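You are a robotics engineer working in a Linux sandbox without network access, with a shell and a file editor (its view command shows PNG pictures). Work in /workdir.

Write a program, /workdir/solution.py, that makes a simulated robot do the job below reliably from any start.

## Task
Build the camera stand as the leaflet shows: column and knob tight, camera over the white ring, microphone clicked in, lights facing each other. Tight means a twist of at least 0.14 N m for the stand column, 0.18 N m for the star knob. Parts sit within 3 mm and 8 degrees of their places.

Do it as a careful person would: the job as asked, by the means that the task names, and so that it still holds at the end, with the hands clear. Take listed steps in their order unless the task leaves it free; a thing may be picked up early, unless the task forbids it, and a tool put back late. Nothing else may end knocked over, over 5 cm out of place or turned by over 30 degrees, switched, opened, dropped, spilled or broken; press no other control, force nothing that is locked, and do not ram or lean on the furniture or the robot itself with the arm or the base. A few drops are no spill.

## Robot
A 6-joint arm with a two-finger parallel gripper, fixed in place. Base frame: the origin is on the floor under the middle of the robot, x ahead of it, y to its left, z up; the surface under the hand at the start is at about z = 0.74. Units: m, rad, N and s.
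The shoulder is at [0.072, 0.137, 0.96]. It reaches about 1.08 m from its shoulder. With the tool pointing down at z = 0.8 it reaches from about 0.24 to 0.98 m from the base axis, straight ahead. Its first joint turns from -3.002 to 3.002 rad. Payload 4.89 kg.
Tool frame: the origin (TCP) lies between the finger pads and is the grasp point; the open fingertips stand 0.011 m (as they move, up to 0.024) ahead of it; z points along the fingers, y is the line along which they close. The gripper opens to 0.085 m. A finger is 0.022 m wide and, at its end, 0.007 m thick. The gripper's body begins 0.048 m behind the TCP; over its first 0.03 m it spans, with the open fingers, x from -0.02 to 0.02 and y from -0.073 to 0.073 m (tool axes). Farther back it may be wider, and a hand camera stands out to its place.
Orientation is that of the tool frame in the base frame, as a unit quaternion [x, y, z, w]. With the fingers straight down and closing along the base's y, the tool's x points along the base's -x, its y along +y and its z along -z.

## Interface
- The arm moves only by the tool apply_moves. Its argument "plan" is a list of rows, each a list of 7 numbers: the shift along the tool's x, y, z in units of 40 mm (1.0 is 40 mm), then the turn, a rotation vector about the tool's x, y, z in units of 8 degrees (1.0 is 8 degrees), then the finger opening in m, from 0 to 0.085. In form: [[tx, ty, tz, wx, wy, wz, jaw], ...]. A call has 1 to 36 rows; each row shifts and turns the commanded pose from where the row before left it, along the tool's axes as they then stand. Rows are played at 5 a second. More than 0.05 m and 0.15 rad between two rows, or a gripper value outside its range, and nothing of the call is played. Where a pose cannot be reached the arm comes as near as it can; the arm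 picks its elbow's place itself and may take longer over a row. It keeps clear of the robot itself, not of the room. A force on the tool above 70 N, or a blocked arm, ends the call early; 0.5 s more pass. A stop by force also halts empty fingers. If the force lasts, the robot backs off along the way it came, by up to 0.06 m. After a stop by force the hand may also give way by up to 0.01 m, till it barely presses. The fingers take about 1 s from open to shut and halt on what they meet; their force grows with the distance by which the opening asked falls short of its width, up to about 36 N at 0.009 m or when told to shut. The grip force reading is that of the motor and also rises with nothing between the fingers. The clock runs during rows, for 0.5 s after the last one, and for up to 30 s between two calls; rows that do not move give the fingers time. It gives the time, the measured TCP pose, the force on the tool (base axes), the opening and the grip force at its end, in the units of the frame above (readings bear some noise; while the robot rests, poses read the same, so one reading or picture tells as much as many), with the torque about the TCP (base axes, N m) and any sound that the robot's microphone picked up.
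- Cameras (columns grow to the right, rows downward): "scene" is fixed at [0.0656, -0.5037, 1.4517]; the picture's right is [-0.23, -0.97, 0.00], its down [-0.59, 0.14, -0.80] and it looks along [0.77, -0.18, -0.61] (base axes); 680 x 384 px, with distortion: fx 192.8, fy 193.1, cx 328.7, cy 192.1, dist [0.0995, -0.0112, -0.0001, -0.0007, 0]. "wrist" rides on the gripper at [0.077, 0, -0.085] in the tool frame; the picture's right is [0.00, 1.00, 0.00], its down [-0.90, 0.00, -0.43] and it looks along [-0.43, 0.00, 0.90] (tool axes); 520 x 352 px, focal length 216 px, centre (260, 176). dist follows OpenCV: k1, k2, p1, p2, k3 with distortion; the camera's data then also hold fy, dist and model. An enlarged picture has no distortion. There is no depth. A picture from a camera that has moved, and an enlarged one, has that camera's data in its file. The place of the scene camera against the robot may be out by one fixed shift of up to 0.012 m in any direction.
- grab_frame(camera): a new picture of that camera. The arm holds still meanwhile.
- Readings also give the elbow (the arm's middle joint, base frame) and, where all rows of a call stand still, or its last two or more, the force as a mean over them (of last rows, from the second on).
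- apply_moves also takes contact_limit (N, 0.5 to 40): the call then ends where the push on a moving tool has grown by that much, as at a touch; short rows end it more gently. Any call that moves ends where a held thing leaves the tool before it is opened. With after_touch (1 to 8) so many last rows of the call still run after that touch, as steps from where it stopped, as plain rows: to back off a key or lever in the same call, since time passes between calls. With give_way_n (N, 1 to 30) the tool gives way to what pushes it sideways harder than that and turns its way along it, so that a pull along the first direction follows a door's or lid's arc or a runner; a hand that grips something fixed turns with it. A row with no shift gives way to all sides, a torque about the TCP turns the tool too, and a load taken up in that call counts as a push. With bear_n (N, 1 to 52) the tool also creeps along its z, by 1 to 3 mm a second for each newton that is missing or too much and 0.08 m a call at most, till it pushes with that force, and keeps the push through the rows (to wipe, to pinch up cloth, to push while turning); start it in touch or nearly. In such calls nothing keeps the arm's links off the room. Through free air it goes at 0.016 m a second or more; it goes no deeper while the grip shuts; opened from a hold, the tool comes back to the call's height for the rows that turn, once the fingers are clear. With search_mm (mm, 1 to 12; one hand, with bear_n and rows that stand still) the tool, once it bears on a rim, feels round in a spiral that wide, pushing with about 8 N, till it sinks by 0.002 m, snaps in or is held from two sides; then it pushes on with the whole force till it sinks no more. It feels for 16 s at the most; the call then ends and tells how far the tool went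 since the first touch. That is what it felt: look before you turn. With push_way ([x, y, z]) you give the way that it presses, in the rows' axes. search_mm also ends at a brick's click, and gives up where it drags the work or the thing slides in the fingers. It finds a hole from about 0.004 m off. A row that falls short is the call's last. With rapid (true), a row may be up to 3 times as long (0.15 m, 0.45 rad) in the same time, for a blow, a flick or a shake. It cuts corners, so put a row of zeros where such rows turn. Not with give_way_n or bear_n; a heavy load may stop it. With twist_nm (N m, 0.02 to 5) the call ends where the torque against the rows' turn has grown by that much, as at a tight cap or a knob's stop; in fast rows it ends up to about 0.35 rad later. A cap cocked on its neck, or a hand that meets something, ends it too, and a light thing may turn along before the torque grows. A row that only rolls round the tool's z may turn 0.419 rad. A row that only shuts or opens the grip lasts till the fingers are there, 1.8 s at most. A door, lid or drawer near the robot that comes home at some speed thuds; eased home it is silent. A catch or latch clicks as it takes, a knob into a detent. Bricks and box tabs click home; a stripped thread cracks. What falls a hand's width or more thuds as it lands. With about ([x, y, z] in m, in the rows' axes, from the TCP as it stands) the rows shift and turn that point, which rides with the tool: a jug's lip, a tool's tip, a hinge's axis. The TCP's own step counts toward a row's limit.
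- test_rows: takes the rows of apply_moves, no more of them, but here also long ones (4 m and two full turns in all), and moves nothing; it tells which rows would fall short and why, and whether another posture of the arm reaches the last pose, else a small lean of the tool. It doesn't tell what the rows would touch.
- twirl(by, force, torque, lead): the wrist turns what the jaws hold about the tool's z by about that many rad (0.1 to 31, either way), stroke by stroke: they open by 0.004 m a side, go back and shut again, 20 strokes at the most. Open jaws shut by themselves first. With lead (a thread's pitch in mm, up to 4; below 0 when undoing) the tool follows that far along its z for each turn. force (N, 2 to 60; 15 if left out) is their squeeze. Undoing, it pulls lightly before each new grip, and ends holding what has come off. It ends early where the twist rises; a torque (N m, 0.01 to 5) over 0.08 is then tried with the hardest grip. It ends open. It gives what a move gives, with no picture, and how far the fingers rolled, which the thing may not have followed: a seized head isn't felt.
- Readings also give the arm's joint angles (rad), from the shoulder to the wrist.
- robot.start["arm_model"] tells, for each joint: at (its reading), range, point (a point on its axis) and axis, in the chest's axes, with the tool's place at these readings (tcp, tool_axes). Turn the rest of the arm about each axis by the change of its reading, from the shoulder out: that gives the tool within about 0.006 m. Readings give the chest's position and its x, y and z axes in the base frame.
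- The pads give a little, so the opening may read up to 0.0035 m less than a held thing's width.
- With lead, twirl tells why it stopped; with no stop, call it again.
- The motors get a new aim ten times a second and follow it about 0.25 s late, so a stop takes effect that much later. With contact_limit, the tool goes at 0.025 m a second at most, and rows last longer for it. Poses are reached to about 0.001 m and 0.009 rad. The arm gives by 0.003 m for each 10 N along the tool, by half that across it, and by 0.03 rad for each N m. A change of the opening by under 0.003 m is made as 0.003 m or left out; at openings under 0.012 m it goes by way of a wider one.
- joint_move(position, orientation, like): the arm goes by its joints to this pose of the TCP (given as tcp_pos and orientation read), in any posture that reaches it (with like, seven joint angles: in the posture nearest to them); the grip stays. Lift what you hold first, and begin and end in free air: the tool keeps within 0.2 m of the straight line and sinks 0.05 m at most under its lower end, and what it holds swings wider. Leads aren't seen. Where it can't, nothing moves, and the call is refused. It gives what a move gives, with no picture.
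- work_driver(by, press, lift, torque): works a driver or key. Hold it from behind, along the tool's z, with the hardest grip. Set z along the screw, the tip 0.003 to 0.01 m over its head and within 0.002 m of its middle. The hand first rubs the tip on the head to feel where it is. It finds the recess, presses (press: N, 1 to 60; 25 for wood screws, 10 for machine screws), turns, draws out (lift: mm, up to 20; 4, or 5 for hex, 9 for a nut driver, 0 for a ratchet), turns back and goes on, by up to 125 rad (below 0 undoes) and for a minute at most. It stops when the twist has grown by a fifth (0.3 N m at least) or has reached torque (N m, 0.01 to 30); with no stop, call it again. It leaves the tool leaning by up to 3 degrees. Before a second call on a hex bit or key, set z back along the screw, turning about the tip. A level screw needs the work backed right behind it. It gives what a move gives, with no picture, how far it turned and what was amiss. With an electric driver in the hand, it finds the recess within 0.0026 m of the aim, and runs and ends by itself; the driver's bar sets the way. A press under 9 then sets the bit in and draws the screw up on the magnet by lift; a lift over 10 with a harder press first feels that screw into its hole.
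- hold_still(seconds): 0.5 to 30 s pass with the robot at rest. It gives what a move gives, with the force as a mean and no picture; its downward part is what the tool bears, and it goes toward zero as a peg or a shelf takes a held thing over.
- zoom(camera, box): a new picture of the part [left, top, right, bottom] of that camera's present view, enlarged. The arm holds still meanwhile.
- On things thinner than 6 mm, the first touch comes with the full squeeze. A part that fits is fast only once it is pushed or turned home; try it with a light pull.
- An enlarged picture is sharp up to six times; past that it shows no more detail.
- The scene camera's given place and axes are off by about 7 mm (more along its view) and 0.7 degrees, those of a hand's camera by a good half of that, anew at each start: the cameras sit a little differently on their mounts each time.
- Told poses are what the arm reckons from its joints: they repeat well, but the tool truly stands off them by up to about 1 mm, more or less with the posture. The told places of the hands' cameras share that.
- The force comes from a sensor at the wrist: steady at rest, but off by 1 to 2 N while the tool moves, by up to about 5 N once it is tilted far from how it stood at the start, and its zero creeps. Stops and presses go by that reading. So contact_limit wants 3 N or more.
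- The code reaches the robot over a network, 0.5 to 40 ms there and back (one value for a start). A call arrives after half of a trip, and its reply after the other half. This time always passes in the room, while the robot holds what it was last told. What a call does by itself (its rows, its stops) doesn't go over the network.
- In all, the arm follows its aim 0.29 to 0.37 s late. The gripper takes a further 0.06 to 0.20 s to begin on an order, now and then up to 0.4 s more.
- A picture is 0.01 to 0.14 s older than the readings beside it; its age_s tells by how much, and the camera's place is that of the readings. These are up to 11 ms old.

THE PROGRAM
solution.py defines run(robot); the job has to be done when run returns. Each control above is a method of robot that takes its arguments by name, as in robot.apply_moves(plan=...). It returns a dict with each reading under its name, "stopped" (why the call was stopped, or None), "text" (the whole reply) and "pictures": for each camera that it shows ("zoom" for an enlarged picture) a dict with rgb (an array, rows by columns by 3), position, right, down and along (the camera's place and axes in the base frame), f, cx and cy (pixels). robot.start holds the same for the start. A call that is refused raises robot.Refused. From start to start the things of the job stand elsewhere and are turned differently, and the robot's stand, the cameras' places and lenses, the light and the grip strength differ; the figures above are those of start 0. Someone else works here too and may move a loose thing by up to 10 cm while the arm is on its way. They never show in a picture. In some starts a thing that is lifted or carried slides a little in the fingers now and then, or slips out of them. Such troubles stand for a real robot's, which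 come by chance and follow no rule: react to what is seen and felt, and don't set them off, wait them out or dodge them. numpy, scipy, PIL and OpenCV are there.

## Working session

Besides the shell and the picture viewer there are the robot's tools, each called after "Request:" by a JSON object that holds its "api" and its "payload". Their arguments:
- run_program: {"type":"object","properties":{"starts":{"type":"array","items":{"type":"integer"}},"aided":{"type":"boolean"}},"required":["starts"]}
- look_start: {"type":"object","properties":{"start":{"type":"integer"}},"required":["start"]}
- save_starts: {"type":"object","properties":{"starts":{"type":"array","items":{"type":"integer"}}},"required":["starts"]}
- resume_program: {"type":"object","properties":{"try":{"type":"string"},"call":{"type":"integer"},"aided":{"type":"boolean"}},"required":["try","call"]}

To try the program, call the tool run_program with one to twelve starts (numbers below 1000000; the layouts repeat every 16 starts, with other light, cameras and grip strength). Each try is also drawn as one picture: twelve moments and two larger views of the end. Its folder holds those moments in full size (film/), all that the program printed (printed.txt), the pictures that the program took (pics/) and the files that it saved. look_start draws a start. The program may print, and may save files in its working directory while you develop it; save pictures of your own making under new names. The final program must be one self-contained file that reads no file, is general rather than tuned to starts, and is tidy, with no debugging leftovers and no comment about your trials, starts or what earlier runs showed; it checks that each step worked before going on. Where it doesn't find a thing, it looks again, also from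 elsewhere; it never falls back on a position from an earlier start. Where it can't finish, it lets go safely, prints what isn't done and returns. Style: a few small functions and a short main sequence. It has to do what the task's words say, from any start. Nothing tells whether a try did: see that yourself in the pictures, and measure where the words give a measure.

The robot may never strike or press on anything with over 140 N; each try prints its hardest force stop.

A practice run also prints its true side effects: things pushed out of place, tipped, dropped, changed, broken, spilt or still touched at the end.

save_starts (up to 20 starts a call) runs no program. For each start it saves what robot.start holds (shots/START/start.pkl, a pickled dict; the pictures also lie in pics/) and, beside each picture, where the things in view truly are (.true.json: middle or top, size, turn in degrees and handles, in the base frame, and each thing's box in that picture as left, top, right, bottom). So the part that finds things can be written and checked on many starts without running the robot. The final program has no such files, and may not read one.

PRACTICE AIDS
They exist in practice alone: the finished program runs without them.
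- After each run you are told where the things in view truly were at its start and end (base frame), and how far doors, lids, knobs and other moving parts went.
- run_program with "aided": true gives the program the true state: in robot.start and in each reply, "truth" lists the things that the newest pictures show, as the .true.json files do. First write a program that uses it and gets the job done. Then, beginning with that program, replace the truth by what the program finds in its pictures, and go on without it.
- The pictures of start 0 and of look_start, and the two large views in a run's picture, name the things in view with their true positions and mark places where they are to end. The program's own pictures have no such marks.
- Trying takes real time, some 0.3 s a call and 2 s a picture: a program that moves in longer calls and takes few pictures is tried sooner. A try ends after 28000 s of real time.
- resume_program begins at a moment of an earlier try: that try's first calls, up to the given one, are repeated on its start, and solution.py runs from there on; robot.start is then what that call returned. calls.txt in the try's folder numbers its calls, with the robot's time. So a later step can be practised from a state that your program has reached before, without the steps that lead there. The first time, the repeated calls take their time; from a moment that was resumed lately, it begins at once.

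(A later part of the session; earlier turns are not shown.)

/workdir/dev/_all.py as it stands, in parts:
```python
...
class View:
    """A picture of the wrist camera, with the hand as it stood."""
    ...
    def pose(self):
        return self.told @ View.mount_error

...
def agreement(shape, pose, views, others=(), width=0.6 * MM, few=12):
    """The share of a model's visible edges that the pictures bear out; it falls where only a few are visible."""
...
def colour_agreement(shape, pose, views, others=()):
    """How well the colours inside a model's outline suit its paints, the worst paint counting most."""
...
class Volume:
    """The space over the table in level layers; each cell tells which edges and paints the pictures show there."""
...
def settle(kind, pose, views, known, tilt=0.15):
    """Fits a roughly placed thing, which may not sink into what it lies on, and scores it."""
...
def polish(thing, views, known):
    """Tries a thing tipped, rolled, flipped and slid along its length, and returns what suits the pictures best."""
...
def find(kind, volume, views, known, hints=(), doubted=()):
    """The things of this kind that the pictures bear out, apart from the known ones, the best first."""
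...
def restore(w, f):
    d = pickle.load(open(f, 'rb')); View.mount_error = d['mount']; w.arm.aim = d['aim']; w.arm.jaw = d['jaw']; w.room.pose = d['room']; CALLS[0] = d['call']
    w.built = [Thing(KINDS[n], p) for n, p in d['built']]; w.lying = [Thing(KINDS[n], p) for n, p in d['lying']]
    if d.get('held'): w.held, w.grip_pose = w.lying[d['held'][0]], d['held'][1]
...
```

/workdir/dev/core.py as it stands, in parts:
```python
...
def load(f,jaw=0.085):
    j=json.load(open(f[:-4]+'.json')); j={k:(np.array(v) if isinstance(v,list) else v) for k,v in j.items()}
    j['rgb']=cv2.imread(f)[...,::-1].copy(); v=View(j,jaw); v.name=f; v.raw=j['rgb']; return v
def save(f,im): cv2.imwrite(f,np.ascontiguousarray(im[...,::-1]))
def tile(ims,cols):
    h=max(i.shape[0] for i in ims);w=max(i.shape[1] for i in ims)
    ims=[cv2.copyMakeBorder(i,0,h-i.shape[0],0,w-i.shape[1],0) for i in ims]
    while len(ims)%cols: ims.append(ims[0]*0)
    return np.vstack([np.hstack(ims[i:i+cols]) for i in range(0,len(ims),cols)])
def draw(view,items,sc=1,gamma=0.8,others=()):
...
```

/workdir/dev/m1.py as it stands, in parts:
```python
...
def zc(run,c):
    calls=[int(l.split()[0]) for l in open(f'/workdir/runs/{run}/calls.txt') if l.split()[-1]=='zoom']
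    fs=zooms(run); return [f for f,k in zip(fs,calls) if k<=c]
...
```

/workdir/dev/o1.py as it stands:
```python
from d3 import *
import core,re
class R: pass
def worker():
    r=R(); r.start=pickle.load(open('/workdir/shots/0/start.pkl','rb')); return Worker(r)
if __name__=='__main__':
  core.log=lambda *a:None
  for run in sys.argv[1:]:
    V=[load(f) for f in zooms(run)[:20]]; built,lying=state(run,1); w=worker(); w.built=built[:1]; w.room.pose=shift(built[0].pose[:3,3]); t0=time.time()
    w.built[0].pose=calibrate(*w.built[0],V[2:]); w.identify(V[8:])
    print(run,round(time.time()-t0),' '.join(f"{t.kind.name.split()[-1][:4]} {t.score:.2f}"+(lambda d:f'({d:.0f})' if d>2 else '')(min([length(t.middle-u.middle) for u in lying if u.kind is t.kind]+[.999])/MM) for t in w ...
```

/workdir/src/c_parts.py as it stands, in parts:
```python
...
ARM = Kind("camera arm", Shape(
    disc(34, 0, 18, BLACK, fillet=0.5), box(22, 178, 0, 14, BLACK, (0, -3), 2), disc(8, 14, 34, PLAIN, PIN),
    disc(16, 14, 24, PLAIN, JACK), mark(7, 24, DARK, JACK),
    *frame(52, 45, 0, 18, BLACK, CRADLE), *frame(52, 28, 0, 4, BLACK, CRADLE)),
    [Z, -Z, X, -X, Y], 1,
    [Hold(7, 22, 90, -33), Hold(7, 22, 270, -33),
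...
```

Request:
{"api": "run_program", "payload": {"starts": [112,113,114,115,116,118,120,121,124,125], "aided": true}}

```text
start 112: the program ran to its end; ended at 2223 s after 873 calls; force stops 0; side effects: none; picture: runs/036_start112/film.png
truly, at the start (base frame, m): camera stand base middle [0.679, -0.032, 0.76], turned -89.0 degrees; stop collar middle [0.745, 0.22, 0.756], turned -70.0 degrees; camera arm middle [0.781, -0.473, 0.764], turned 127.0 degrees; brass washer middle [0.663, 0.364, 0.752], turned 53.0 degrees; counterweight middle [0.587, -0.415, 0.759], turned 12.0 degrees; cube camera middle [0.804, -0.336, 0.77], turned -7.0 degrees; lamp post middle [0.828, 0.34, 0.798], turned -90.0 degrees; film light middle [0.653, 0.266, 0.776], turned -117.0 degrees; lamp post middle [0.828, 0.28, 0.798], turned -90.0 degrees; film light middle [0.898, 0.185, 0.768], turned -42.0 degrees; stand column middle [0.711, 0.357, 0.763], turned -1.0 degrees; star knob middle [0.641, -0.337, 0.763], turned -18.0 degrees; microphone middle [0.795, -0.248, 0.759], turned 95.0 degrees; white parts board middle [0.713, 0.26, 0.754], turned -90.0 degrees
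truly, at the end (base frame, m): camera stand base middle [0.678, -0.032, 0.76], turned -89.0 degrees; stop collar middle [0.748, -0.031, 0.903], turned -70.0 degrees; camera arm middle [0.719, 0.037, 0.764], turned 132.0 degrees; brass washer middle [0.663, 0.364, 0.752], turned 53.0 degrees; counterweight middle [0.587, -0.415, 0.759], turned 12.0 degrees; cube camera middle [0.804, -0.336, 0.77], turned -7.0 degrees; lamp post middle [0.828, 0.34, 0.798], turned -90.0 degrees; film light middle [0.653, 0.266, 0.776], turned -117.0 degrees; lamp post middle [0.828, 0.28, 0.798], turned -90.0 degrees; film light middle [0.898, 0.185, 0.768], turned -42.0 degrees; stand column middle [0.748, -0.031, 0.857], turned 37.0 degrees; star knob middle [0.641, -0.337, 0.763], turned -18.0 degrees; microphone middle [0.789, -0.248, 0.759], turned -176.0 degrees
truly, parts that move: door lever turns from 0 (shut) to 40 (open) degrees: -0 at the start, -0 to -0 on the way, -0 at the end
Trouble: the stand column slipped out of the fingers.
Trouble: the stop collar slipped out of the fingers.
Trouble: the camera arm slipped out of the fingers.
Trouble: the camera arm is not where it was.
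Trouble: the camera arm is not where it was.
Trouble: the camera arm is not where it was.
Trouble: the camera arm is not where it was.
Trouble: the camera arm is not where it was.
Trouble: the camera arm is not where it was.
Trouble: the camera arm is not where it was.
Trouble: the camera arm is not where it was.
Trouble: the camera arm is not where it was.
Trouble: the camera arm is not where it was.
Trouble: the camera arm is not where it was.

start 113: the program ran to its end; ended at 2848 s after 1256 calls; force stops 0; side effects: none; picture: runs/036_start113/film.png
truly, at the start (base frame, m): camera stand base middle [0.58, -0.139, 0.76], turned -83.0 degrees; stop collar middle [0.796, 0.074, 0.748], turned 54.0 degrees; camera arm middle [0.624, -0.599, 0.763], turned 10.0 degrees; brass washer middle [0.661, 0.113, 0.752], turned -32.0 degrees; counterweight middle [0.47, -0.434, 0.759], turned 113.0 degrees; cube camera middle [0.801, -0.353, 0.764], turned 69.0 degrees; lamp post middle [0.728, 0.24, 0.798], turned -90.0 degrees; film light middle [0.674, 0.245, 0.776], turned 159.0 degrees; lamp post middle [0.728, 0.18, 0.798], turned -90.0 degrees; film light middle [0.525, 0.269, 0.776], turned -121.0 degrees; stand column middle [0.574, 0.163, 0.763], turned -3.0 degrees; star knob middle [0.526, -0.344, 0.763], turned -154.0 degrees; microphone middle [0.701, -0.388, 0.759], turned -177.0 degrees; cream parts board middle [0.613, -0.44, 0.75], turned -90.0 degrees; camera stand leaflet middle [0.927, -0.284, 0.873], turned -90.0 degrees
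truly, at the end (base frame, m): camera stand base middle [0.581, -0.139, 0.76], turned -83.0 degrees; stop collar middle [0.65, -0.131, 0.903], turned 39.0 degrees; camera arm middle [0.623, -0.135, 0.928], turned -83.0 degrees; brass washer middle [0.65, -0.131, 0.933], turned -31.0 degrees; counterweight middle [0.481, -0.497, 0.759], turned 112.0 degrees; cube camera middle [0.801, -0.353, 0.764], turned 69.0 degrees; lamp post middle [0.728, 0.24, 0.798], turned -90.0 degrees; film light middle [0.674, 0.245, 0.776], turned 159.0 degrees; lamp post middle [0.728, 0.18, 0.798], turned -90.0 degrees; film light middle [0.525, 0.269, 0.776], turned -121.0 degrees; stand column middle [0.65, -0.131, 0.858], turned 16.0 degrees; star knob middle [0.65, -0.131, 0.953], turned -144.0 degrees; microphone middle [0.711, -0.443, 0.759], turned -2.0 degrees
truly, parts that move: door lever turns from 0 (shut) to 40 (open) degrees: -0 at the start, -0 to -0 on the way, -0 at the end
Trouble: the stand column didn't go into its place.
Trouble: the stop collar slipped out of the fingers.
Trouble: the camera arm slipped out of the fingers.
Trouble: the camera arm slipped out of the fingers.
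Trouble: the brass washer slipped out of the fingers.
Trouble: the brass washer slipped out of the fingers.
Trouble: the star knob slipped out of the fingers.
Trouble: the star knob didn't go into its place.
Trouble: the star knob is not where it was.
Trouble: the fingers missed the counterweight.

start 114: the program ran to its end; ended at 2761 s after 1089 calls; force stops 0; side effects: none; picture: runs/036_start114/film.png
truly, at the start (base frame, m): camera stand base middle [0.622, -0.193, 0.76], turned -87.0 degrees; stop collar middle [0.589, 0.04, 0.756], turned 8.0 degrees; camera arm middle [0.665, -0.56, 0.765], turned -90.0 degrees; brass washer middle [0.688, 0.244, 0.751], turned 91.0 degrees; counterweight middle [0.632, -0.632, 0.756], turned 94.0 degrees; cube camera middle [0.703, -0.474, 0.77], turned 120.0 degrees; lamp post middle [0.778, 0.19, 0.798], turned -90.0 degrees; film light middle [0.676, 0.125, 0.776], turned 58.0 degrees; lamp post middle [0.778, 0.13, 0.798], turned -90.0 degrees; film light middle [0.71, 0.042, 0.776], turned 82.0 degrees; stand column middle [0.61, 0.097, 0.763], turned 117.0 degrees; star knob middle [0.563, -0.442, 0.763], turned 61.0 degrees; microphone middle [0.798, -0.507, 0.759], turned 33.0 degrees; white parts board middle [0.663, 0.11, 0.754], turned -90.0 degrees; blue napkin middle [0.698, 0.433, 0.759], its own corners [[0.8, 0.484, 0.741], [0.743, 0.392, 0.741], [0.738, 0.377, 0.749], [0.623, 0.533, 0.743]], 25% lying open
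truly, at the end (base frame, m): camera stand base middle [0.623, -0.193, 0.76], turned -87.0 degrees; stop collar middle [0.693, -0.19, 0.903], turned 12.0 degrees; camera arm middle [0.666, -0.191, 0.928], turned -86.0 degrees; brass washer middle [0.693, -0.19, 0.933], turned -11.0 degrees; counterweight middle [0.864, -0.13, 0.756], turned -25.0 degrees; cube camera middle [0.703, -0.474, 0.77], turned 120.0 degrees; lamp post middle [0.778, 0.19, 0.798], turned -90.0 degrees; film light middle [0.676, 0.125, 0.776], turned 58.0 degrees; lamp post middle [0.778, 0.13, 0.798], turned -90.0 degrees; film light middle [0.71, 0.042, 0.776], turned 82.0 degrees; stand column middle [0.693, -0.19, 0.857], turned 4.0 degrees; star knob middle [0.693, -0.19, 0.953], turned 18.0 degrees; microphone middle [0.802, -0.512, 0.759], turned -56.0 degrees
Trouble: the stop collar slipped out of the fingers.
Trouble: the camera arm slipped out of the fingers.
Trouble: the camera arm slipped out of the fingers.
Trouble: the counterweight slipped out of the fingers.
Trouble: the counterweight can't be gripped where it lies.
Trouble: the counterweight can't be gripped where it lies.
Trouble: the counterweight is not where it was.
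Trouble: the counterweight is not where it was.
Trouble: the counterweight is not where it was.
Trouble: the counterweight is not where it was.
Trouble: the counterweight can't be gripped where it lies.
Trouble: the counterweight is nowhere to be seen.
Trouble: the counterweight is not where it was.
Trouble: the counterweight is nowhere to be seen.
Trouble: the counterweight is nowhere to be seen.

start 115: the program ran to its end; ended at 2345 s after 921 calls; force stops 0; side effects: none; picture: runs/036_start115/film.png
truly, at the start (base frame, m): camera stand base middle [0.576, -0.135, 0.76], turned -89.0 degrees; stop collar middle [0.67, 0.133, 0.756], turned 38.0 degrees; camera arm middle [0.616, -0.585, 0.762], turned 101.0 degrees; brass washer middle [0.788, 0.242, 0.749], turned -119.0 degrees; counterweight middle [0.553, -0.445, 0.759], turned -23.0 degrees; cube camera middle [0.726, -0.405, 0.77], turned 1.0 degrees; lamp post middle [0.728, 0.24, 0.798], turned -90.0 degrees; film light middle [0.674, 0.283, 0.776], turned -62.0 degrees; lamp post middle [0.728, 0.18, 0.798], turned -90.0 degrees; film light middle [0.523, 0.287, 0.776], turned 161.0 degrees; stand column middle [0.625, 0.215, 0.763], turned -28.0 degrees; star knob middle [0.537, -0.352, 0.763], turned -175.0 degrees; microphone middle [0.89, -0.358, 0.751], turned 178.0 degrees; white parts board middle [0.613, 0.16, 0.754], turned -90.0 degrees; blue napkin middle [0.648, 0.483, 0.759], its own corners [[0.75, 0.535, 0.741], [0.693, 0.442, 0.741], [0.688, 0.427, 0.749], [0.573, 0.583, 0.743]], 25% lying open
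truly, at the end (base frame, m): camera stand base middle [0.577, -0.135, 0.76], turned -89.0 degrees; stop collar middle [0.646, -0.133, 0.903], turned 39.0 degrees; camera arm middle [0.617, -0.228, 0.764], turned 104.0 degrees; brass washer middle [0.788, 0.242, 0.749], turned -119.0 degrees; counterweight middle [0.553, -0.445, 0.759], turned -23.0 degrees; cube camera middle [0.726, -0.405, 0.77], turned 0.0 degrees; lamp post middle [0.728, 0.24, 0.798], turned -90.0 degrees; film light middle [0.674, 0.283, 0.776], turned -62.0 degrees; lamp post middle [0.728, 0.18, 0.798], turned -90.0 degrees; film light middle [0.523, 0.287, 0.776], turned 161.0 degrees; stand column middle [0.647, -0.134, 0.857], turned 83.0 degrees; star knob middle [0.537, -0.352, 0.763], turned -175.0 degrees; microphone middle [0.89, -0.358, 0.751], turned 178.0 degrees
truly, parts that move: door lever turns from 0 (shut) to 40 (open) degrees: -0 at the start, -0 to -0 on the way, -0 at the end
Trouble: the stand column slipped out of the fingers.
Trouble: the camera arm slipped out of the fingers.
Trouble: the camera arm is not where it was.
Trouble: the camera arm is not where it was.
Trouble: the camera arm is not where it was.
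Trouble: the camera arm is not where it was.
Trouble: the camera arm is not where it was.
Trouble: the camera arm is not where it was.
Trouble: the camera arm is not where it was.
Trouble: the camera arm is not where it was.
Trouble: the camera arm is not where it was.
Trouble: the camera arm is not where it was.
Trouble: the camera arm is not where it was.

start 116: the program ran to its end; ended at 2619 s after 1146 calls; force stops 0; side effects: none; picture: runs/036_start116/film.png
truly, at the start (base frame, m): camera stand base middle [0.658, -0.238, 0.76], turned 93.0 degrees; stop collar middle [0.763, 0.048, 0.756], turned 101.0 degrees; camera arm middle [0.78, -0.63, 0.765], turned 148.0 degrees; brass washer middle [0.631, 0.181, 0.752], turned 165.0 degrees; counterweight middle [0.621, -0.633, 0.759], turned 47.0 degrees; cube camera middle [0.748, -0.48, 0.77], turned -90.0 degrees; lamp post middle [0.828, 0.14, 0.798], turned -90.0 degrees; film light middle [0.846, 0.022, 0.776], turned -180.0 degrees; lamp post middle [0.828, 0.08, 0.798], turned -90.0 degrees; film light middle [0.92, 0.221, 0.754], turned 120.0 degrees; stand column middle [0.748, 0.186, 0.763], turned 11.0 degrees; star knob middle [0.603, -0.443, 0.763], turned -23.0 degrees; microphone middle [0.866, -0.477, 0.759], turned -90.0 degrees; white parts board middle [0.713, 0.06, 0.754], turned -90.0 degrees
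truly, at the end (base frame, m): camera stand base middle [0.658, -0.237, 0.76], turned 93.0 degrees; stop collar middle [0.588, -0.241, 0.903], turned 105.0 degrees; camera arm middle [0.615, -0.24, 0.928], turned 93.0 degrees; brass washer middle [0.588, -0.241, 0.933], turned 146.0 degrees; counterweight middle [0.518, -0.245, 0.936], turned 62.0 degrees; cube camera middle [0.703, -0.236, 0.929], turned -178.0 degrees; lamp post middle [0.696, -0.12, 0.809], turned -177.0 degrees; film light middle [0.696, -0.121, 0.871], turned 3.0 degrees; lamp post middle [0.709, -0.349, 0.809], turned 4.0 degrees; film light middle [0.709, -0.349, 0.871], turned -176.0 degrees; stand column middle [0.588, -0.241, 0.858], turned -162.0 degrees; star knob middle [0.588, -0.241, 0.953], turned -87.0 degrees; microphone middle [0.648, -0.238, 0.958], turned 139.0 degrees
truly, parts that move: door lever turns from 0 (shut) to 40 (open) degrees: -0 at the start, -0 to -0 on the way, -0 at the end
Trouble: the camera arm slipped out of the fingers.
Trouble: the camera arm slipped out of the fingers.
Trouble: the cube camera slipped out of the fingers.
Trouble: the cube camera slipped out of the fingers.
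Trouble: the lamp post slipped out of the fingers.
Trouble: the lamp post is not where it was.
Trouble: the film light slipped out of the fingers.

start 118: the program ran to its end; ended at 2673 s after 1113 calls; force stops 0; side effects: rig mic on the floor; picture: runs/036_start118/film.png
truly, at the start (base frame, m): camera stand base middle [0.638, -0.145, 0.76], turned 168.0 degrees; stop collar middle [0.756, 0.138, 0.756], turned -91.0 degrees; camera arm middle [0.675, -0.576, 0.765], turned 85.0 degrees; brass washer middle [0.728, 0.296, 0.75], turned 52.0 degrees; counterweight middle [0.54, -0.388, 0.759], turned 110.0 degrees; cube camera middle [0.717, -0.443, 0.77], turned 19.0 degrees; lamp post middle [0.778, 0.24, 0.798], turned -90.0 degrees; film light middle [0.81, 0.308, 0.768], turned -89.0 degrees; lamp post middle [0.778, 0.18, 0.798], turned -90.0 degrees; film light middle [0.585, 0.097, 0.776], turned -60.0 degrees; stand column middle [0.64, 0.284, 0.763], turned -128.0 degrees; star knob middle [0.513, -0.492, 0.763], turned -173.0 degrees; microphone middle [0.774, -0.468, 0.759], turned -104.0 degrees; white parts board middle [0.663, 0.16, 0.754], turned -90.0 degrees
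truly, at the end (base frame, m): camera stand base middle [0.637, -0.145, 0.76], turned 168.0 degrees; stop collar middle [0.623, -0.214, 0.903], turned -13.0 degrees; camera arm middle [0.629, -0.187, 0.928], turned 168.0 degrees; brass washer middle [0.623, -0.214, 0.933], turned -48.0 degrees; counterweight middle [0.608, -0.282, 0.936], turned 101.0 degrees; cube camera middle [0.646, -0.101, 0.929], turned 78.0 degrees; lamp post middle [0.778, 0.24, 0.798], turned -90.0 degrees; film light middle [0.81, 0.308, 0.768], turned -89.0 degrees; lamp post middle [0.778, 0.18, 0.798], turned -90.0 degrees; film light middle [0.585, 0.097, 0.776], turned -60.0 degrees; stand column middle [0.623, -0.213, 0.857], turned 164.0 degrees; star knob middle [0.623, -0.213, 0.953], turned 171.0 degrees
Trouble: the stand column slipped out of the fingers.
Trouble: the camera arm slipped out of the fingers.
Trouble: the counterweight slipped out of the fingers.
Trouble: the microphone slipped out of the fingers.
Trouble: the microphone is nowhere to be seen.
Trouble: the microphone is nowhere to be seen.
Trouble: the microphone is nowhere to be seen.
Trouble: the microphone is nowhere to be seen.
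Trouble: the microphone is nowhere to be seen.
Trouble: the microphone is nowhere to be seen.
Trouble: the microphone is nowhere to be seen.
Trouble: the microphone is nowhere to be seen.
Trouble: the microphone is nowhere to be seen.
Trouble: the microphone is nowhere to be seen.
Trouble: the microphone is nowhere to be seen.

start 120: the program ran to its end; ended at 2859 s after 1257 calls; force stops 0; side effects: rig weight was dropped, not set down; rig lamp1 was dropped, not set down; rig boom was dropped, not set down; picture: runs/036_start120/film.png
truly, at the start (base frame, m): camera stand base middle [0.674, -0.252, 0.76], turned 12.0 degrees; stop collar middle [0.652, -0.017, 0.756], turned 88.0 degrees; camera arm middle [0.709, -0.687, 0.764], turned 55.0 degrees; brass washer middle [0.883, -0.018, 0.75], turned 137.0 degrees; counterweight middle [0.638, -0.441, 0.759], turned -95.0 degrees; cube camera middle [0.79, -0.492, 0.77], turned 166.0 degrees; lamp post middle [0.828, 0.14, 0.798], turned -90.0 degrees; film light middle [0.857, 0.207, 0.768], turned -170.0 degrees; lamp post middle [0.828, 0.08, 0.798], turned -90.0 degrees; film light middle [0.75, 0.174, 0.776], turned 48.0 degrees; stand column middle [0.679, 0.14, 0.763], turned 82.0 degrees; star knob middle [0.707, -0.537, 0.763], turned 174.0 degrees; microphone middle [0.842, -0.542, 0.759], turned -23.0 degrees; white parts board middle [0.713, 0.06, 0.754], turned -90.0 degrees
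truly, at the end (base frame, m): camera stand base middle [0.674, -0.253, 0.76], turned 12.0 degrees; stop collar middle [0.659, -0.184, 0.903], turned 120.0 degrees; camera arm middle [0.665, -0.211, 0.928], turned 12.0 degrees; brass washer middle [0.659, -0.184, 0.933], turned 125.0 degrees; counterweight middle [0.644, -0.116, 0.936], turned -130.0 degrees; cube camera middle [0.684, -0.297, 0.929], turned -168.0 degrees; lamp post middle [0.571, -0.321, 0.809], turned 13.0 degrees; film light middle [0.857, 0.207, 0.768], turned -170.0 degrees; lamp post middle [0.796, -0.272, 0.809], turned -168.0 degrees; film light middle [0.87, -0.232, 0.767], turned 23.0 degrees; stand column middle [0.659, -0.184, 0.857], turned 135.0 degrees; star knob middle [0.659, -0.184, 0.953], turned 11.0 degrees; microphone middle [0.672, -0.243, 0.958], turned -137.0 degrees
truly, parts that move: door lever turns from 0 (shut) to 40 (open) degrees: -0 at the start, -0 to -0 on the way, -0 at the end
Trouble: the stand column slipped out of the fingers.
Trouble: the stop collar slipped out of the fingers.
Trouble: the camera arm slipped out of the fingers.
Trouble: the camera arm slipped out of the fingers.
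Trouble: the star knob slipped out of the fingers.
Trouble: the counterweight slipped out of the fingers.
Trouble: the counterweight is not where it was.
Trouble: the counterweight is not where it was.
Trouble: the counterweight is not where it was.
Trouble: there is no clear way for the hand.
Trouble: the counterweight doesn't sit in the fingers as it should.
Trouble: the film light slipped out of the fingers.

start 121: the program ran to its end; ended at 2924 s after 1260 calls; force stops 0; side effects: none; picture: runs/036_start121/film.png
truly, at the start (base frame, m): camera stand base middle [0.559, -0.197, 0.76], turned -173.0 degrees; stop collar middle [0.475, 0.217, 0.756], turned -10.0 degrees; camera arm middle [0.581, -0.631, 0.764], turned 174.0 degrees; brass washer middle [0.722, 0.204, 0.752], turned -1.0 degrees; counterweight middle [0.481, -0.585, 0.759], turned 139.0 degrees; cube camera middle [0.741, -0.445, 0.762], turned -134.0 degrees; lamp post middle [0.681, 0.192, 0.798], turned -92.0 degrees; film light middle [0.614, 0.137, 0.776], turned -6.0 degrees; lamp post middle [0.679, 0.132, 0.798], turned -92.0 degrees; film light middle [0.528, 0.32, 0.754], turned 172.0 degrees; stand column middle [0.704, 0.094, 0.763], turned 100.0 degrees; star knob middle [0.561, -0.407, 0.763], turned 21.0 degrees; microphone middle [0.69, -0.506, 0.759], turned 17.0 degrees; white parts board middle [0.563, 0.116, 0.754], turned -92.0 degrees; blue napkin middle [0.598, 0.433, 0.758], its own corners [[0.7, 0.484, 0.741], [0.643, 0.392, 0.741], [0.638, 0.376, 0.749], [0.523, 0.533, 0.743]], 25% lying open
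truly, at the end (base frame, m): camera stand base middle [0.559, -0.196, 0.76], turned -173.0 degrees; stop collar middle [0.567, -0.266, 0.903], turned 47.0 degrees; camera arm middle [0.564, -0.239, 0.928], turned -174.0 degrees; brass washer middle [0.568, -0.266, 0.933], turned 8.0 degrees; counterweight middle [0.575, -0.336, 0.936], turned -169.0 degrees; cube camera middle [0.555, -0.152, 0.929], turned 6.0 degrees; lamp post middle [0.668, -0.138, 0.809], turned 6.0 degrees; film light middle [0.439, -0.07, 0.754], turned -42.0 degrees; lamp post middle [0.44, -0.166, 0.809], turned -83.0 degrees; film light middle [0.441, -0.165, 0.871], turned 96.0 degrees; stand column middle [0.568, -0.266, 0.857], turned 75.0 degrees; star knob middle [0.568, -0.266, 0.953], turned 50.0 degrees; microphone middle [0.561, -0.207, 0.958], turned 90.0 degrees
Trouble: the stop collar slipped out of the fingers.
Trouble: the camera arm slipped out of the fingers.
Trouble: the camera arm slipped out of the fingers.
Trouble: the star knob slipped out of the fingers.
Trouble: there is no clear way for the hand.
Trouble: the cube camera slipped out of the fingers.
Trouble: the microphone slipped out of the fingers.
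Trouble: the lamp post slipped out of the fingers.
Trouble: the film light slipped out of the fingers.

start 124: the program ran to its end; ended at 2615 s after 1160 calls; force stops 0; side effects: none; picture: runs/036_start124/film.png
truly, at the start (base frame, m): camera stand base middle [0.606, -0.073, 0.76], turned -169.0 degrees; stop collar middle [0.71, 0.304, 0.756], turned -91.0 degrees; camera arm middle [0.661, -0.525, 0.764], turned -117.0 degrees; brass washer middle [0.837, 0.231, 0.749], turned -65.0 degrees; counterweight middle [0.489, -0.392, 0.756], turned -67.0 degrees; cube camera middle [0.714, -0.298, 0.77], turned 84.0 degrees; lamp post middle [0.778, 0.29, 0.798], turned -90.0 degrees; film light middle [0.871, 0.28, 0.754], turned -94.0 degrees; lamp post middle [0.778, 0.23, 0.798], turned -90.0 degrees; film light middle [0.573, 0.215, 0.776], turned 47.0 degrees; stand column middle [0.681, 0.21, 0.763], turned -89.0 degrees; star knob middle [0.643, -0.367, 0.763], turned -121.0 degrees; microphone middle [0.881, -0.382, 0.751], turned 147.0 degrees
truly, at the end (base frame, m): camera stand base middle [0.606, -0.073, 0.76], turned -169.0 degrees; stop collar middle [0.62, -0.142, 0.903], turned -78.0 degrees; camera arm middle [0.615, -0.115, 0.928], turned -170.0 degrees; brass washer middle [0.619, -0.142, 0.933], turned -87.0 degrees; counterweight middle [0.632, -0.211, 0.936], turned -87.0 degrees; cube camera middle [0.599, -0.028, 0.929], turned -170.0 degrees; lamp post middle [0.485, -0.05, 0.809], turned -79.0 degrees; film light middle [0.71, -0.007, 0.871], turned -80.0 degrees; lamp post middle [0.711, -0.007, 0.809], turned -170.0 degrees; film light middle [0.486, -0.05, 0.871], turned 101.0 degrees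; stand column middle [0.619, -0.141, 0.857], turned 156.0 degrees; star knob middle [0.619, -0.141, 0.953], turned 65.0 degrees; microphone middle [0.609, -0.083, 0.958], turned -70.0 degrees
Trouble: the stand column slipped out of the fingers.
Trouble: the camera arm slipped out of the fingers.
Trouble: the camera arm slipped out of the fingers.
Trouble: the star knob slipped out of the fingers.
Trouble: the cube camera slipped out of the fingers.
Trouble: the cube camera is not where it was.
Trouble: the microphone slipped out of the fingers.

start 125: the program ran to its end; ended at 2808 s after 1257 calls; force stops 0; side effects: none; picture: runs/036_start125/film.png
truly, at the start (base frame, m): camera stand base middle [0.645, -0.098, 0.76], turned -90.0 degrees; stop collar middle [0.846, 0.201, 0.748], turned -144.0 degrees; camera arm middle [0.739, -0.498, 0.765], turned -61.0 degrees; brass washer middle [0.582, 0.142, 0.752], turned 29.0 degrees; counterweight middle [0.572, -0.461, 0.759], turned -107.0 degrees; cube camera middle [0.719, -0.298, 0.77], turned -61.0 degrees; lamp post middle [0.777, 0.269, 0.798], turned -91.0 degrees; film light middle [0.672, 0.16, 0.776], turned -2.0 degrees; lamp post middle [0.776, 0.209, 0.798], turned -91.0 degrees; film light middle [0.616, 0.264, 0.776], turned 16.0 degrees; stand column middle [0.72, 0.227, 0.763], turned -78.0 degrees; star knob middle [0.827, -0.257, 0.763], turned -158.0 degrees; microphone middle [0.777, -0.363, 0.759], turned 148.0 degrees; cream parts board middle [0.68, -0.389, 0.75], turned -88.0 degrees
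truly, at the end (base frame, m): camera stand base middle [0.644, -0.098, 0.76], turned -90.0 degrees; stop collar middle [0.715, -0.099, 0.903], turned -21.0 degrees; camera arm middle [0.687, -0.099, 0.928], turned -89.0 degrees; brass washer middle [0.715, -0.099, 0.933], turned 22.0 degrees; counterweight middle [0.785, -0.098, 0.936], turned -66.0 degrees; cube camera middle [0.6, -0.101, 0.929], turned 1.0 degrees; lamp post middle [0.777, 0.269, 0.798], turned -91.0 degrees; film light middle [0.672, 0.16, 0.776], turned -2.0 degrees; lamp post middle [0.812, 0.242, 0.755], turned 99.0 degrees; film light middle [0.616, 0.264, 0.776], turned 16.0 degrees; stand column middle [0.714, -0.098, 0.857], turned -119.0 degrees; star knob middle [0.714, -0.098, 0.953], turned 151.0 degrees; microphone middle [0.655, -0.099, 0.958], turned -37.0 degrees
Trouble: the stand column slipped out of the fingers.
Trouble: the stop collar slipped out of the fingers.
Trouble: the camera arm slipped out of the fingers.
Trouble: the camera arm slipped out of the fingers.
Trouble: the star knob didn't go into its place.
Trouble: the star knob is not where it was.
Trouble: the counterweight slipped out of the fingers.
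Trouble: the lamp post slipped out of the fingers.
Trouble: the fingers missed the lamp post.
```

```bash
cd /workdir; for s in 112 115; do echo == $s; n=$(grep -n "STATE 3" runs/036_start$s/log.txt | cut -d: -f1); tail -n +$n runs/036_start$s/log.txt | grep -v -E "found (cream|leaflet|film|lamp|micro|cube|white|star|brass|counter)|base base|perched" | head -24 | cut -c1-170; done
```

```text
== 112
[259 679s] ===== STATE 3 camera arm
[260 682s] grip camera arm 0.41 direct 0.41 lean 0 stop None
[267 691s] inspect camera arm 0.79 err [0.2 0.4 0.5] tilt 5v5 yaw 0.3 [ 0.133  0.003 -0.134]
[267 691s] grip camera arm 0.4 direct 0.4 lean 0 stop None
[270 701s] grasped 0.0221 0.022 [ 0.18 -1.13  0.14] [-0.535  0.484 -0.266]
[276 714s]    MOVED microphone [0.789, -0.248, 0.759] -176.0 91
[277 716s]   < {} force: [0.9, -1.3, 0.1] | mean force: [0.4, -1.05, 0.11] | heard: thud
[277 716s] DROP camera arm [0.75  0.039 0.997]
[279 721s] TROUBLE the camera arm slipped out of the fingers
[320 799s] found camera arm 0.8 err [0.6 0.2 0.3] tilt 176v176 0.4 [0.53]
[321 832s] grip camera arm 3.84 direct inf lean 135 stop [[-0.707, 0.707, 0.0], [0.745, 0.173, 0.889]]
[330 846s] inspect camera arm 0.32 err [ 2.   1.1 18. ] tilt 3v176 yaw 179.8 BAD [ 1.4  0.9 17.7]
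[330 846s] TROUBLE the camera arm is not where it was
[373 937s] found camera arm 0.71 err [0.3 0.5 0.3] tilt 176v176 0.4 [0.47]
[374 968s] grip camera arm 3.84 direct inf lean 135 stop [[-0.707, 0.707, 0.0], [0.745, 0.173, 0.889]]
[383 983s] inspect camera arm 0.32 err [ 2.2  1.3 18.1] tilt 3v176 yaw 179.8 BAD [ 1.9  0.8 17.8]
[383 983s] TROUBLE the camera arm is not where it was
[428 1075s] found camera arm 0.7 err [0.3 0.3 0.3] tilt 176v176 0.4 [0.49]
[429 1106s] grip camera arm 3.84 direct inf lean 135 stop [[-0.707, 0.707, 0.0], [0.745, 0.173, 0.889]]
[439 1121s] inspect camera arm 0.32 err [ 2.1  1.3 17.9] tilt 3v176 yaw 179.9 BAD [ 1.9  0.9 17.6]
[439 1121s] TROUBLE the camera arm is not where it was
[482 1210s] found camera arm 0.73 err [0.4 0.4 0.6] tilt 176v176 0.4 [0.45]
[483 1241s] grip camera arm 3.84 direct inf lean 135 stop [[-0.707, 0.707, 0.0], [0.745, 0.173, 0.889]]
[494 1258s] inspect camera arm 0.37 err [ 1.7  0.9 16.3] tilt 4v176 yaw 179.9 BAD [ 1.3  0.4 15.7]
== 115
[270 696s] ===== STATE 3 camera arm
[271 699s] grip camera arm 0.6 direct 0.6 lean 0 stop None
[279 713s] inspect camera arm 0.66 err [ 0.5 -0.2  0.9] tilt 10v10 yaw -0.2 [-0.094 -0.589  1.293]
[279 713s] grip camera arm 0.47 direct 0.47 lean 0 stop None
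[282 724s] grasped 0.022 0.022 [-0.75 -1.1   0.06] [-0.229  0.21  -0.136]
[286 736s]   < {} force: [-1.3, 0.3, -0.1] | mean force: [-0.87, 0.02, -0.51] | heard: thud
[286 736s] DROP camera arm [ 0.699 -0.132  0.986]
[288 742s] TROUBLE the camera arm slipped out of the fingers
[329 821s] found camera arm 0.63 err [-0.7  1.2  0.9] tilt 176v176 0.4 [0.41]
[330 854s] grip camera arm 3.9 direct inf lean 135 stop [[-0.707, 0.707, 0.0], [0.605, 0.174, 0.889]]
[342 873s] inspect camera arm 0.33 err [-0.1  0.1 -0.1] tilt 175v176 [ 0.597 -1.141 -0.955]
[342 873s] TROUBLE the camera arm is not where it was
[387 967s] found camera arm 0.63 err [-0.7  1.1  0.4] tilt 176v176 0.4 [0.38]
[388 998s] grip camera arm 4.0 direct inf lean 135 stop [[-0.707, 0.707, 0.0], [0.605, 0.174, 0.889]]
[400 1020s] inspect camera arm 0.36 err [-0.   0.1 -0.2] tilt 175v176 [ 0.621 -0.96  -0.535]
[400 1020s] TROUBLE the camera arm is not where it was
[446 1117s] found camera arm 0.63 err [-0.6  0.6  0.4] tilt 175v176 0.4 [0.42]
[447 1149s] grip camera arm 5.99 direct inf lean 150 stop [[-0.707, 0.707, 0.0], [0.605, 0.174, 0.889]]
[455 1162s] inspect camera arm 0.26 err [-1.   0.4 20.2] tilt 0v176 yaw -179.9 BAD [-0.5 -0.2 19.8]
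[455 1162s] TROUBLE the camera arm is not where it was
[497 1251s] found camera arm 0.61 err [-0.8  1.2  0.6] tilt 176v176 0.4 [0.39]
[498 1282s] grip camera arm 3.98 direct inf lean 135 stop [[-0.707, 0.707, 0.0], [0.605, 0.174, 0.889]]
[508 1299s] inspect camera arm 0.35 err [-0.1  0.1  0. ] tilt 175v176 [ 0.651 -1.11  -0.549]
[508 1299s] TROUBLE the camera arm is not where it was
```

```bash
cd /workdir/dev; cat > k4.py <<'E'
from b1 import *
def three(run,n,c0,c,kind,jaw0=0.0):
    """thing as found at call c0 and the three close-ups at call c"""
    w=worker(); restore(w,f'/workdir/runs/{run}/state_{n}.pkl')
    V=[load(f,jaw0) for f in zc(run,c0)[-15:-3]]
    known=w.built+[t for t in w.lying if t.kind is not kind]
    vol=Volume(V,w.room.pose[:2,3]+[.1,0],(.44,.68))
    t=polish(find(kind,vol,V,known)[0],V,known); print(run,'found',t.score,t.middle,t.pose[2,:3])
    return t,known,[load(f,.085) for f in zc(run,c)[-3:]],View.mount_error
if __name__=='__main__':
  ims=[]
  for run,c0,c in (('036_start112',320,330),('036_start115',329,342)):
    t,known,V,m=three(run,3,c0,c,ARM); s=settle(ARM,t.pose,V,known); print(s.score,[agreement(*s,[v],known,few=0) for v in V],colour_agreement(*s,V,known))
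    ims+=[draw(v,[s],1,.8) for v in V]
  save('/workdir/pics/o.png',tile(ims,3))
E
python3 k4.py
```

```text
036_start112 found 0.7956424160176067 [0.7196 0.0372 0.7643] [ 0.0264 -0.0699 -0.9972]
0.27956567550452605 [np.float64(0.276678633327872), np.float64(0.3880268185147796), np.float64(0.5278370687465835)] 0.5055857488857377
036_start115 found 0.6259800530005609 [ 0.6163 -0.2268  0.7649] [ 0.0021 -0.0704 -0.9975]
0.30901994678176414 [np.float64(0.5703877715147446), np.float64(0.32207175829746604), np.float64(0.41282051088399163)] 0.6169494221193025
```

View /workdir/pics/o.png

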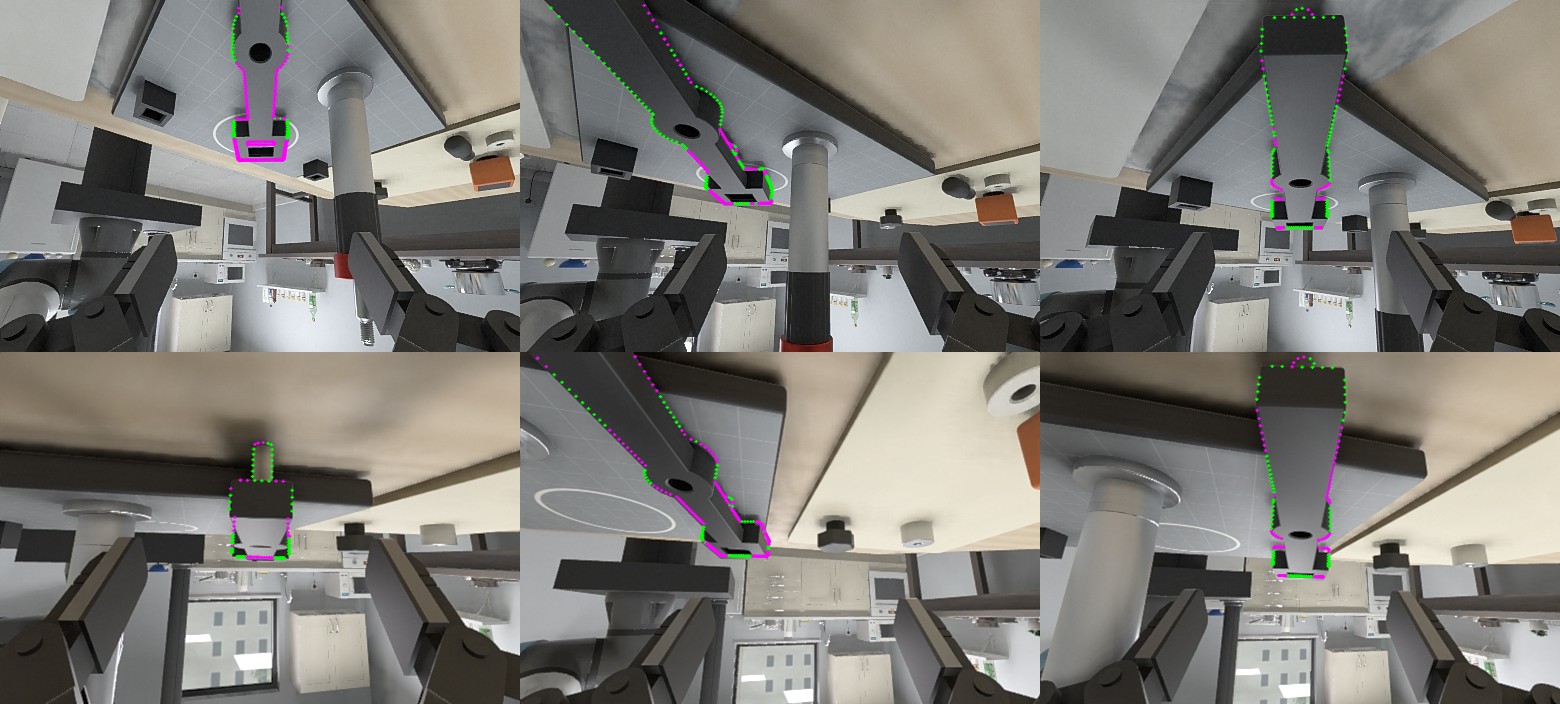

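```bash
cd /workdir; F='found (cream|leaflet|film|lamp|micro|cube|white)|base base'; echo == 113; awk '/STATE 1 /,/STATE 2 /' runs/036_start113/log.txt | grep -v -E "$F|  <|pressed" | cut -c1-150 | awk 'NR<14||NR>28'; awk '/STATE 5 /,/STATE 6 /' runs/036_start113/log.txt | grep -v -E "$F|  <|pressed|found counter" | cut -c1-150 | uniq -f3 | awk 'NR<26||NR>44'
```

```text
== 113
[56 113s] ===== STATE 1 stand column
[57 145s] grip stand column 1.9 direct 1.9 lean 60 stop None
[64 156s] inspect stand column 0.64 err [-1.7  0.3  0.1] tilt 89v89 [-0.013  0.142 -0.198]
[64 156s] grip stand column 1.78 direct 1.78 lean 60 stop None
[68 165s] grasped 0.028 0.028 [-0.87 -0.4  -0.32] [-0.188  0.263 -0.408]
[78 180s] parent base 0.58 err [ 0.5 -0.   0. ] tilt 0v0 yaw -0.2 [1.275 0.187 0.307] -0.0
[79 180s] held stand column 0.58 err [0.2 0.9 1.4] tilt 1v0 0 [0.58 0.59 0.59] [-0.103  0.317  0.109] [0.072 0.414 0.141]
[80 183s] DROP stand column [ 0.65  -0.131  0.878]
[86 191s] trimmed [ 0.5 -0.3 20.1]
[87 192s] lowered [ 0.4 -0.2 20.1] [ 1.3 -2.3  1.1] 0
[89 198s] searched [ 0.4 -0.4 20.1] [0.9 1.7 4. ]
[92 203s] lowered [-2.1 -0.2 20.3] [-1.1  1.2  0.8] 0
[95 208s] lowered [-0.4  0.8 20.4] [-1.2 -0.2  1.3] 0
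[143 282s] lowered [-2.   1.8 21. ] [ 0.9 -1.3  0.5] 0
[146 286s] lowered [-5.1 -0.7 21.4] [-0.6  0.5  1.4] 0
[149 291s] lowered [ 2.7  2.4 21. ] [-0.8  0.4  1.6] 0
[152 296s] lowered [-1.1 -1.4 20.9] [-1.4  1.3  0.9] 0
[155 300s] lowered [-2.9  0.5 21.1] [-1.6  0.5  1.5] 1
[156 302s] TROUBLE the stand column didn't go into its place
[165 312s] parent base 0.58 err [0.7 0.  0. ] tilt 0v0 yaw -0.2 [0.132 0.068 0.311] -0.0
[166 312s] held stand column 0.56 err [-0.2  0.6  1.8] tilt 1v1 2 [0.3  0.26 0.56] [-12.9   0.2   7.2] [ 0.053 -0.995  0.101]
[168 315s] trimmed [ 0.2  0.1 20.3]
[170 320s] lowered [ 0.  -0.1  7.3] [-0.6  0.8  1. ] 0
[172 323s] caught True [ 1.7  0.7 -1. ] [-0.4  0.3 -1.2]
[185 340s] inspect stand column 0.64 err [-0.4  0.4  0.7] tilt 0v0 [-0.579  0.026 -1.393]
[194 477s] tight? True -0.26 0.03
[207 495s] inspect stand column 0.65 err [-0.9  0.6 -0.4] tilt 0v0 [-1.079  0.224  0.063]
[207 495s] misfit [1.102 0.063 0.   ]
[207 495s] ===== STATE 2 stop collar
[739 1658s] ===== STATE 5 star knob
[740 1662s] grip star knob 0.05 direct 0.05 lean 0 stop None
[749 1672s] inspect star knob 0.76 err [-1.5  0.2  0.4] tilt 0v0 [0.474 0.019 0.399]
[749 1672s] grip star knob 0.04 direct 0.04 lean 0 stop None
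[752 1680s] grasped 0.0416 0.042 [ 0.56 -0.38  0.65] [ 0.345  0.641 -0.36 ]
[763 1696s] DROP star knob [ 0.649 -0.131  0.985]
[765 1702s] TROUBLE the star knob slipped out of the fingers
[806 1780s] perched star knob 0.11 err [ -9.1  32.  160.5] tilt 0v54 BAD
[806 1780s] found star knob 0.58 err [-1.  -2.9  6.4] tilt 171v54 BAD 0.4 [0.0]
[812 1817s] arm yaw camera arm 0.64 err [-0.3 -0.1 -0.3] tilt 3v3 yaw -0.4 -0.28
[813 1821s] grip star knob 3.71 direct inf lean 135 stop [[1.0, -0.0, 0.0], [0.536, -0.365, 0.766]]
[822 1841s] inspect star knob 0.5 err [ 0.7 -2.4  7.2] tilt 167v54 BAD [1.7 0.5 0.9]
[822 1841s] grip star knob 3.61 direct inf lean 135 stop [[1.0, -0.0, 0.0], [0.536, -0.365, 0.766]]
[829 1858s] inspect star knob 0.53 err [ 0.5 -4.4 -2.3] tilt 0v54 BAD [-0.3 -1.9 -9.5]
[829 1858s] grip star knob 0.77 direct 0.77 lean 30 stop None
[834 1876s] grasped 0.0416 0.042 [-0.49 -1.23 -0.29] [ 0.354 -0.391 -0.135]
[846 1900s] parent stand column 0.65 err [-1.9  0.7 -0.5] tilt 0v0 [-0.845  0.714 -0.966] 0.0
[847 1900s] held star knob 0.45 err [-3.8  1.7 -0.4] tilt 18v54 BAD 11 [0.19 0.38 0.45] [-1.5  0.4 -2.3] [  0.1 -18.   -0. ]
[849 1904s] trimmed [ 0.3 -0.3 19.9]
[850 1906s] lowered [ 0.2 -0.4 16.3] [0.2 0.1 1.6] 0
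[852 1912s] searched [-0.1 -0.5 16.1] [ 0.7 -0.4  4.5]
[855 1917s] lowered [-1.2  1.  16.5] [ 0.6 -0.7  1. ] 0
[858 1922s] lowered [ 1.3 -1.2 16.1] [ 0.7 -1.1 -0.3] 0
[861 1926s] lowered [-2.  -0.1 16.5] [0.4 0.  1. ] 0
[864 1931s] lowered [ 0.7  1.7 16.1] [ 0.1 -0.3  1.3] 0
[923 2030s] lowered [ 2.5 -3.1 12.1] [ 2.2 -2.   0.2] 3
[926 2034s] lowered [-2.2  4.1 16.3] [ 0.1 -0.5  0.7] 3
[927 2036s] TROUBLE the star knob didn't go into its place
[931 2043s] held star knob 0.41 err [-3.9  0.3 -0.3] tilt 0v38 BAD 0 [0.41 0.43 0.54] [0.941 0.138 0.491] [ 0.068 -0.433 -0.026]
[934 2048s] set down [ 0.1 -0.   2.9] [-0.1 -0.2 -0.1]
[944 2066s] arm yaw camera arm 0.69 err [-0.8  0.1 -0.6] tilt 3v3 yaw -0.2 -0.1
[945 2069s] grip star knob 0.01 direct 0.01 lean 0 stop None
[951 2076s] inspect star knob 0.54 err [-3.5  0.7 -4.7] tilt 8v52 BAD [-4.  -0.1 -5.5]
[951 2076s] grip star knob 0.11 direct 0.11 lean 0 stop None
[955 2085s] grasped 0.0428 0.042 [-0.16 -0.29 -0.21] [-0.144  0.296 -0.074]
[967 2101s] parent stand column 0.66 err [-1.   0.2  0.3] tilt 0v0 [ 0.745 -0.439 -0.159] -0.0
[968 2101s] held star knob 0.36 err [-3.6 -2.5 -4.4] tilt 1v45 BAD 0 [0.36 0.38 0.42] [-0.372 -0.06  -0.264] [-0.024  0.638  0.13 ]
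[974 2109s] trimmed [ 0.4  0.2 19.6]
[976 2114s] lowered [2.2 0.5 5.6] [0.8 0.5 0.4] 0
[978 2118s] caught False [ 0.1  3.5 -2. ] [ 0.16 -0.09  0.17]
[982 2124s] lowered [-0.1 -0.2  7.9] [1.6 0.6 0.1] 1
[984 2128s] caught False [ 1.5  3.3 -2.1] [-0.1  -0.42 -1.04]
[988 2135s] lowered [ 1.3 -0.1  6.2] [2.6 1.8 6.5] 1
[990 2139s] caught False [ 0.   3.7 -0.9] [-0.29 -0.52 -0.01]
[994 2145s] lowered [ 1.  -1.2  7.3] [ 1.3  0.2 -0.5] 2
[996 2149s] caught False [ 0.3  3.6 -1.4] [ 0.43 -0.86 -1.49]
[1000 2155s] lowered [0.4 0.9 6.6] [0.3 0.3 0.6] 2
[1002 2159s] caught False [ 0.7  3.9 -1.6] [-0.08 -0.29 -0.88]
[1006 2165s] lowered [ 1.8 -1.3  6.2] [2.5 0.5 5.4] 3
[1008 2169s] caught False [-0.5  3.6 -1.1] [ 0.17 -0.37 -0.73]
[1013 2177s] lowered [2.8 1.5 3.9] [ 1.5  2.8 11.1] 4
[1015 2180s] caught True [-1.9  0.6 -5.9] [ 0.1 -0.2  0.4]
[1025 2194s] inspect star knob 0.12 err [-153.4  -14.   174.8] tilt 0v180 BAD [ -0.1  -6.3 -27.7]
[1025 2194s] TROUBLE the star knob is not where it was
[1067 2274s] perched star knob 0.12 err [-156.7   -8.9  180.5] tilt 0v180 BAD
[1067 2274s] found star knob 0.61 err [-0.8  0.8  1.6] tilt 180v180 0.4 [0.11]
[1073 2312s] arm yaw camera arm 0.7 err [-0.4 -0.2 -0.6] tilt 3v3 yaw 0.6 -0.24
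[1074 2315s] grip star knob 9.04 direct inf lean 180 stop [[0.0, -0.0, -1.0], [0.612, 0.11, 0.777]]
[1083 2335s] inspect star knob 0.66 err [-0.7  0.9  1.7] tilt 180v180 [0.179 0.034 0.052]
[1083 2335s] grip star knob 8.97 direct inf lean 180 stop [[0.0, -0.0, -1.0], [0.612, 0.11, 0.777]]
[1087 2351s] grasped 0.0416 0.042 [0.08 0.87 0.31] [-0.202  0.478 -0.632]
[1092 2360s] held star knob 0.53 err [-0.7 -0.2 -0.3] tilt 180v180 1 [0.38 0.53 0.55] [-0.9  0.  -3.5] [-0.065  0.004  0.205]
[1095 2365s] set down [0.689 0.068 0.665] [0.8 0.  0.7]
[1098 2372s] grip star knob 3.9 direct inf lean 150 stop [[-1.0, 0.0, 0.0], [0.566, -0.365, 0.766]]
[1107 2391s] inspect star knob 0.74 err [-1.3  0.4  0.8] tilt 180v180 [-1.6  0.8  0.8]
[1107 2391s] grip star knob 3.84 direct inf lean 150 stop [[-1.0, 0.0, 0.0], [0.566, -0.365, 0.766]]
[1111 2406s] grasped 0.042 0.042 [0.7  0.48 1.01] [-0.706  0.434 -0.675]
[1117 2422s] held star knob 0.49 err [ 0.9 -0.2  1.9] tilt 89v90 0 [0.49 0.59 0.6 ] [ 0.138 -0.201  0.556] [-0.049  0.41   0.045]
[1119 2426s] set down [-0.5  0.1  3.9] [-0.9  0.8  0.2]
[1122 2433s] grip star knob 1.46 direct 1.46 lean 45 stop None
[1128 2442s] inspect star knob 0.77 err [-0.9  0.5 -0.6] tilt 90v95 [-3.8  3.5 -1.8]
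[1128 2442s] grip star knob 1.78 direct 1.78 lean 60 stop None
[1131 2450s] grasped 0.0412 0.042 [-0.2  -0.27 -0.48] [ 0.025  0.112 -0.051]
[1142 2467s] parent stand column 0.67 err [-0.2 -1.1  0.5] tilt 0v0 [ 0.902 -1.338  0.022] -0.0
[1143 2467s] held star knob 0.37 err [ 0.1 -1.   2.1] tilt 4v4 1 [0.26 0.37 0.37] [ 0.2 -0.6  5.3] [-0.  -3.8  0.1]
[1145 2470s] trimmed [-0.2  0.3 20.3]
[1147 2474s] lowered [ 1.2 -0.2  8.7] [-0.9  0.4 -1.8] 0
[1149 2478s] caught True [ 1.6  0.7 -0.7] [-2.4 -2.5 -2.4]
[1162 2493s] inspect star knob 0.66 err [-0.1 -0.4  0.6] tilt 0v0 [-1.6  0.4 -1.2]
[1171 2688s] tight? True 0.019999999999999997 0.0408
[1179 2698s] inspect star knob 0.69 err [-1.2  0.7  0.6] tilt 0v0 [-1.   1.8  0.6]
[1179 2698s] misfit [2.  0.6 0. ]
[1184 2705s] arm yaw camera arm 0.73 err [-1.1 -0.3 -0.3] tilt 1v0 yaw -0.3 -3.1
[1195 2729s] arm yaw camera arm 0.74 err [-0.9  0.3  0. ] tilt 0v0 yaw -0.4 -0.19
[1195 2729s] ===== STATE 6 counterweight
```

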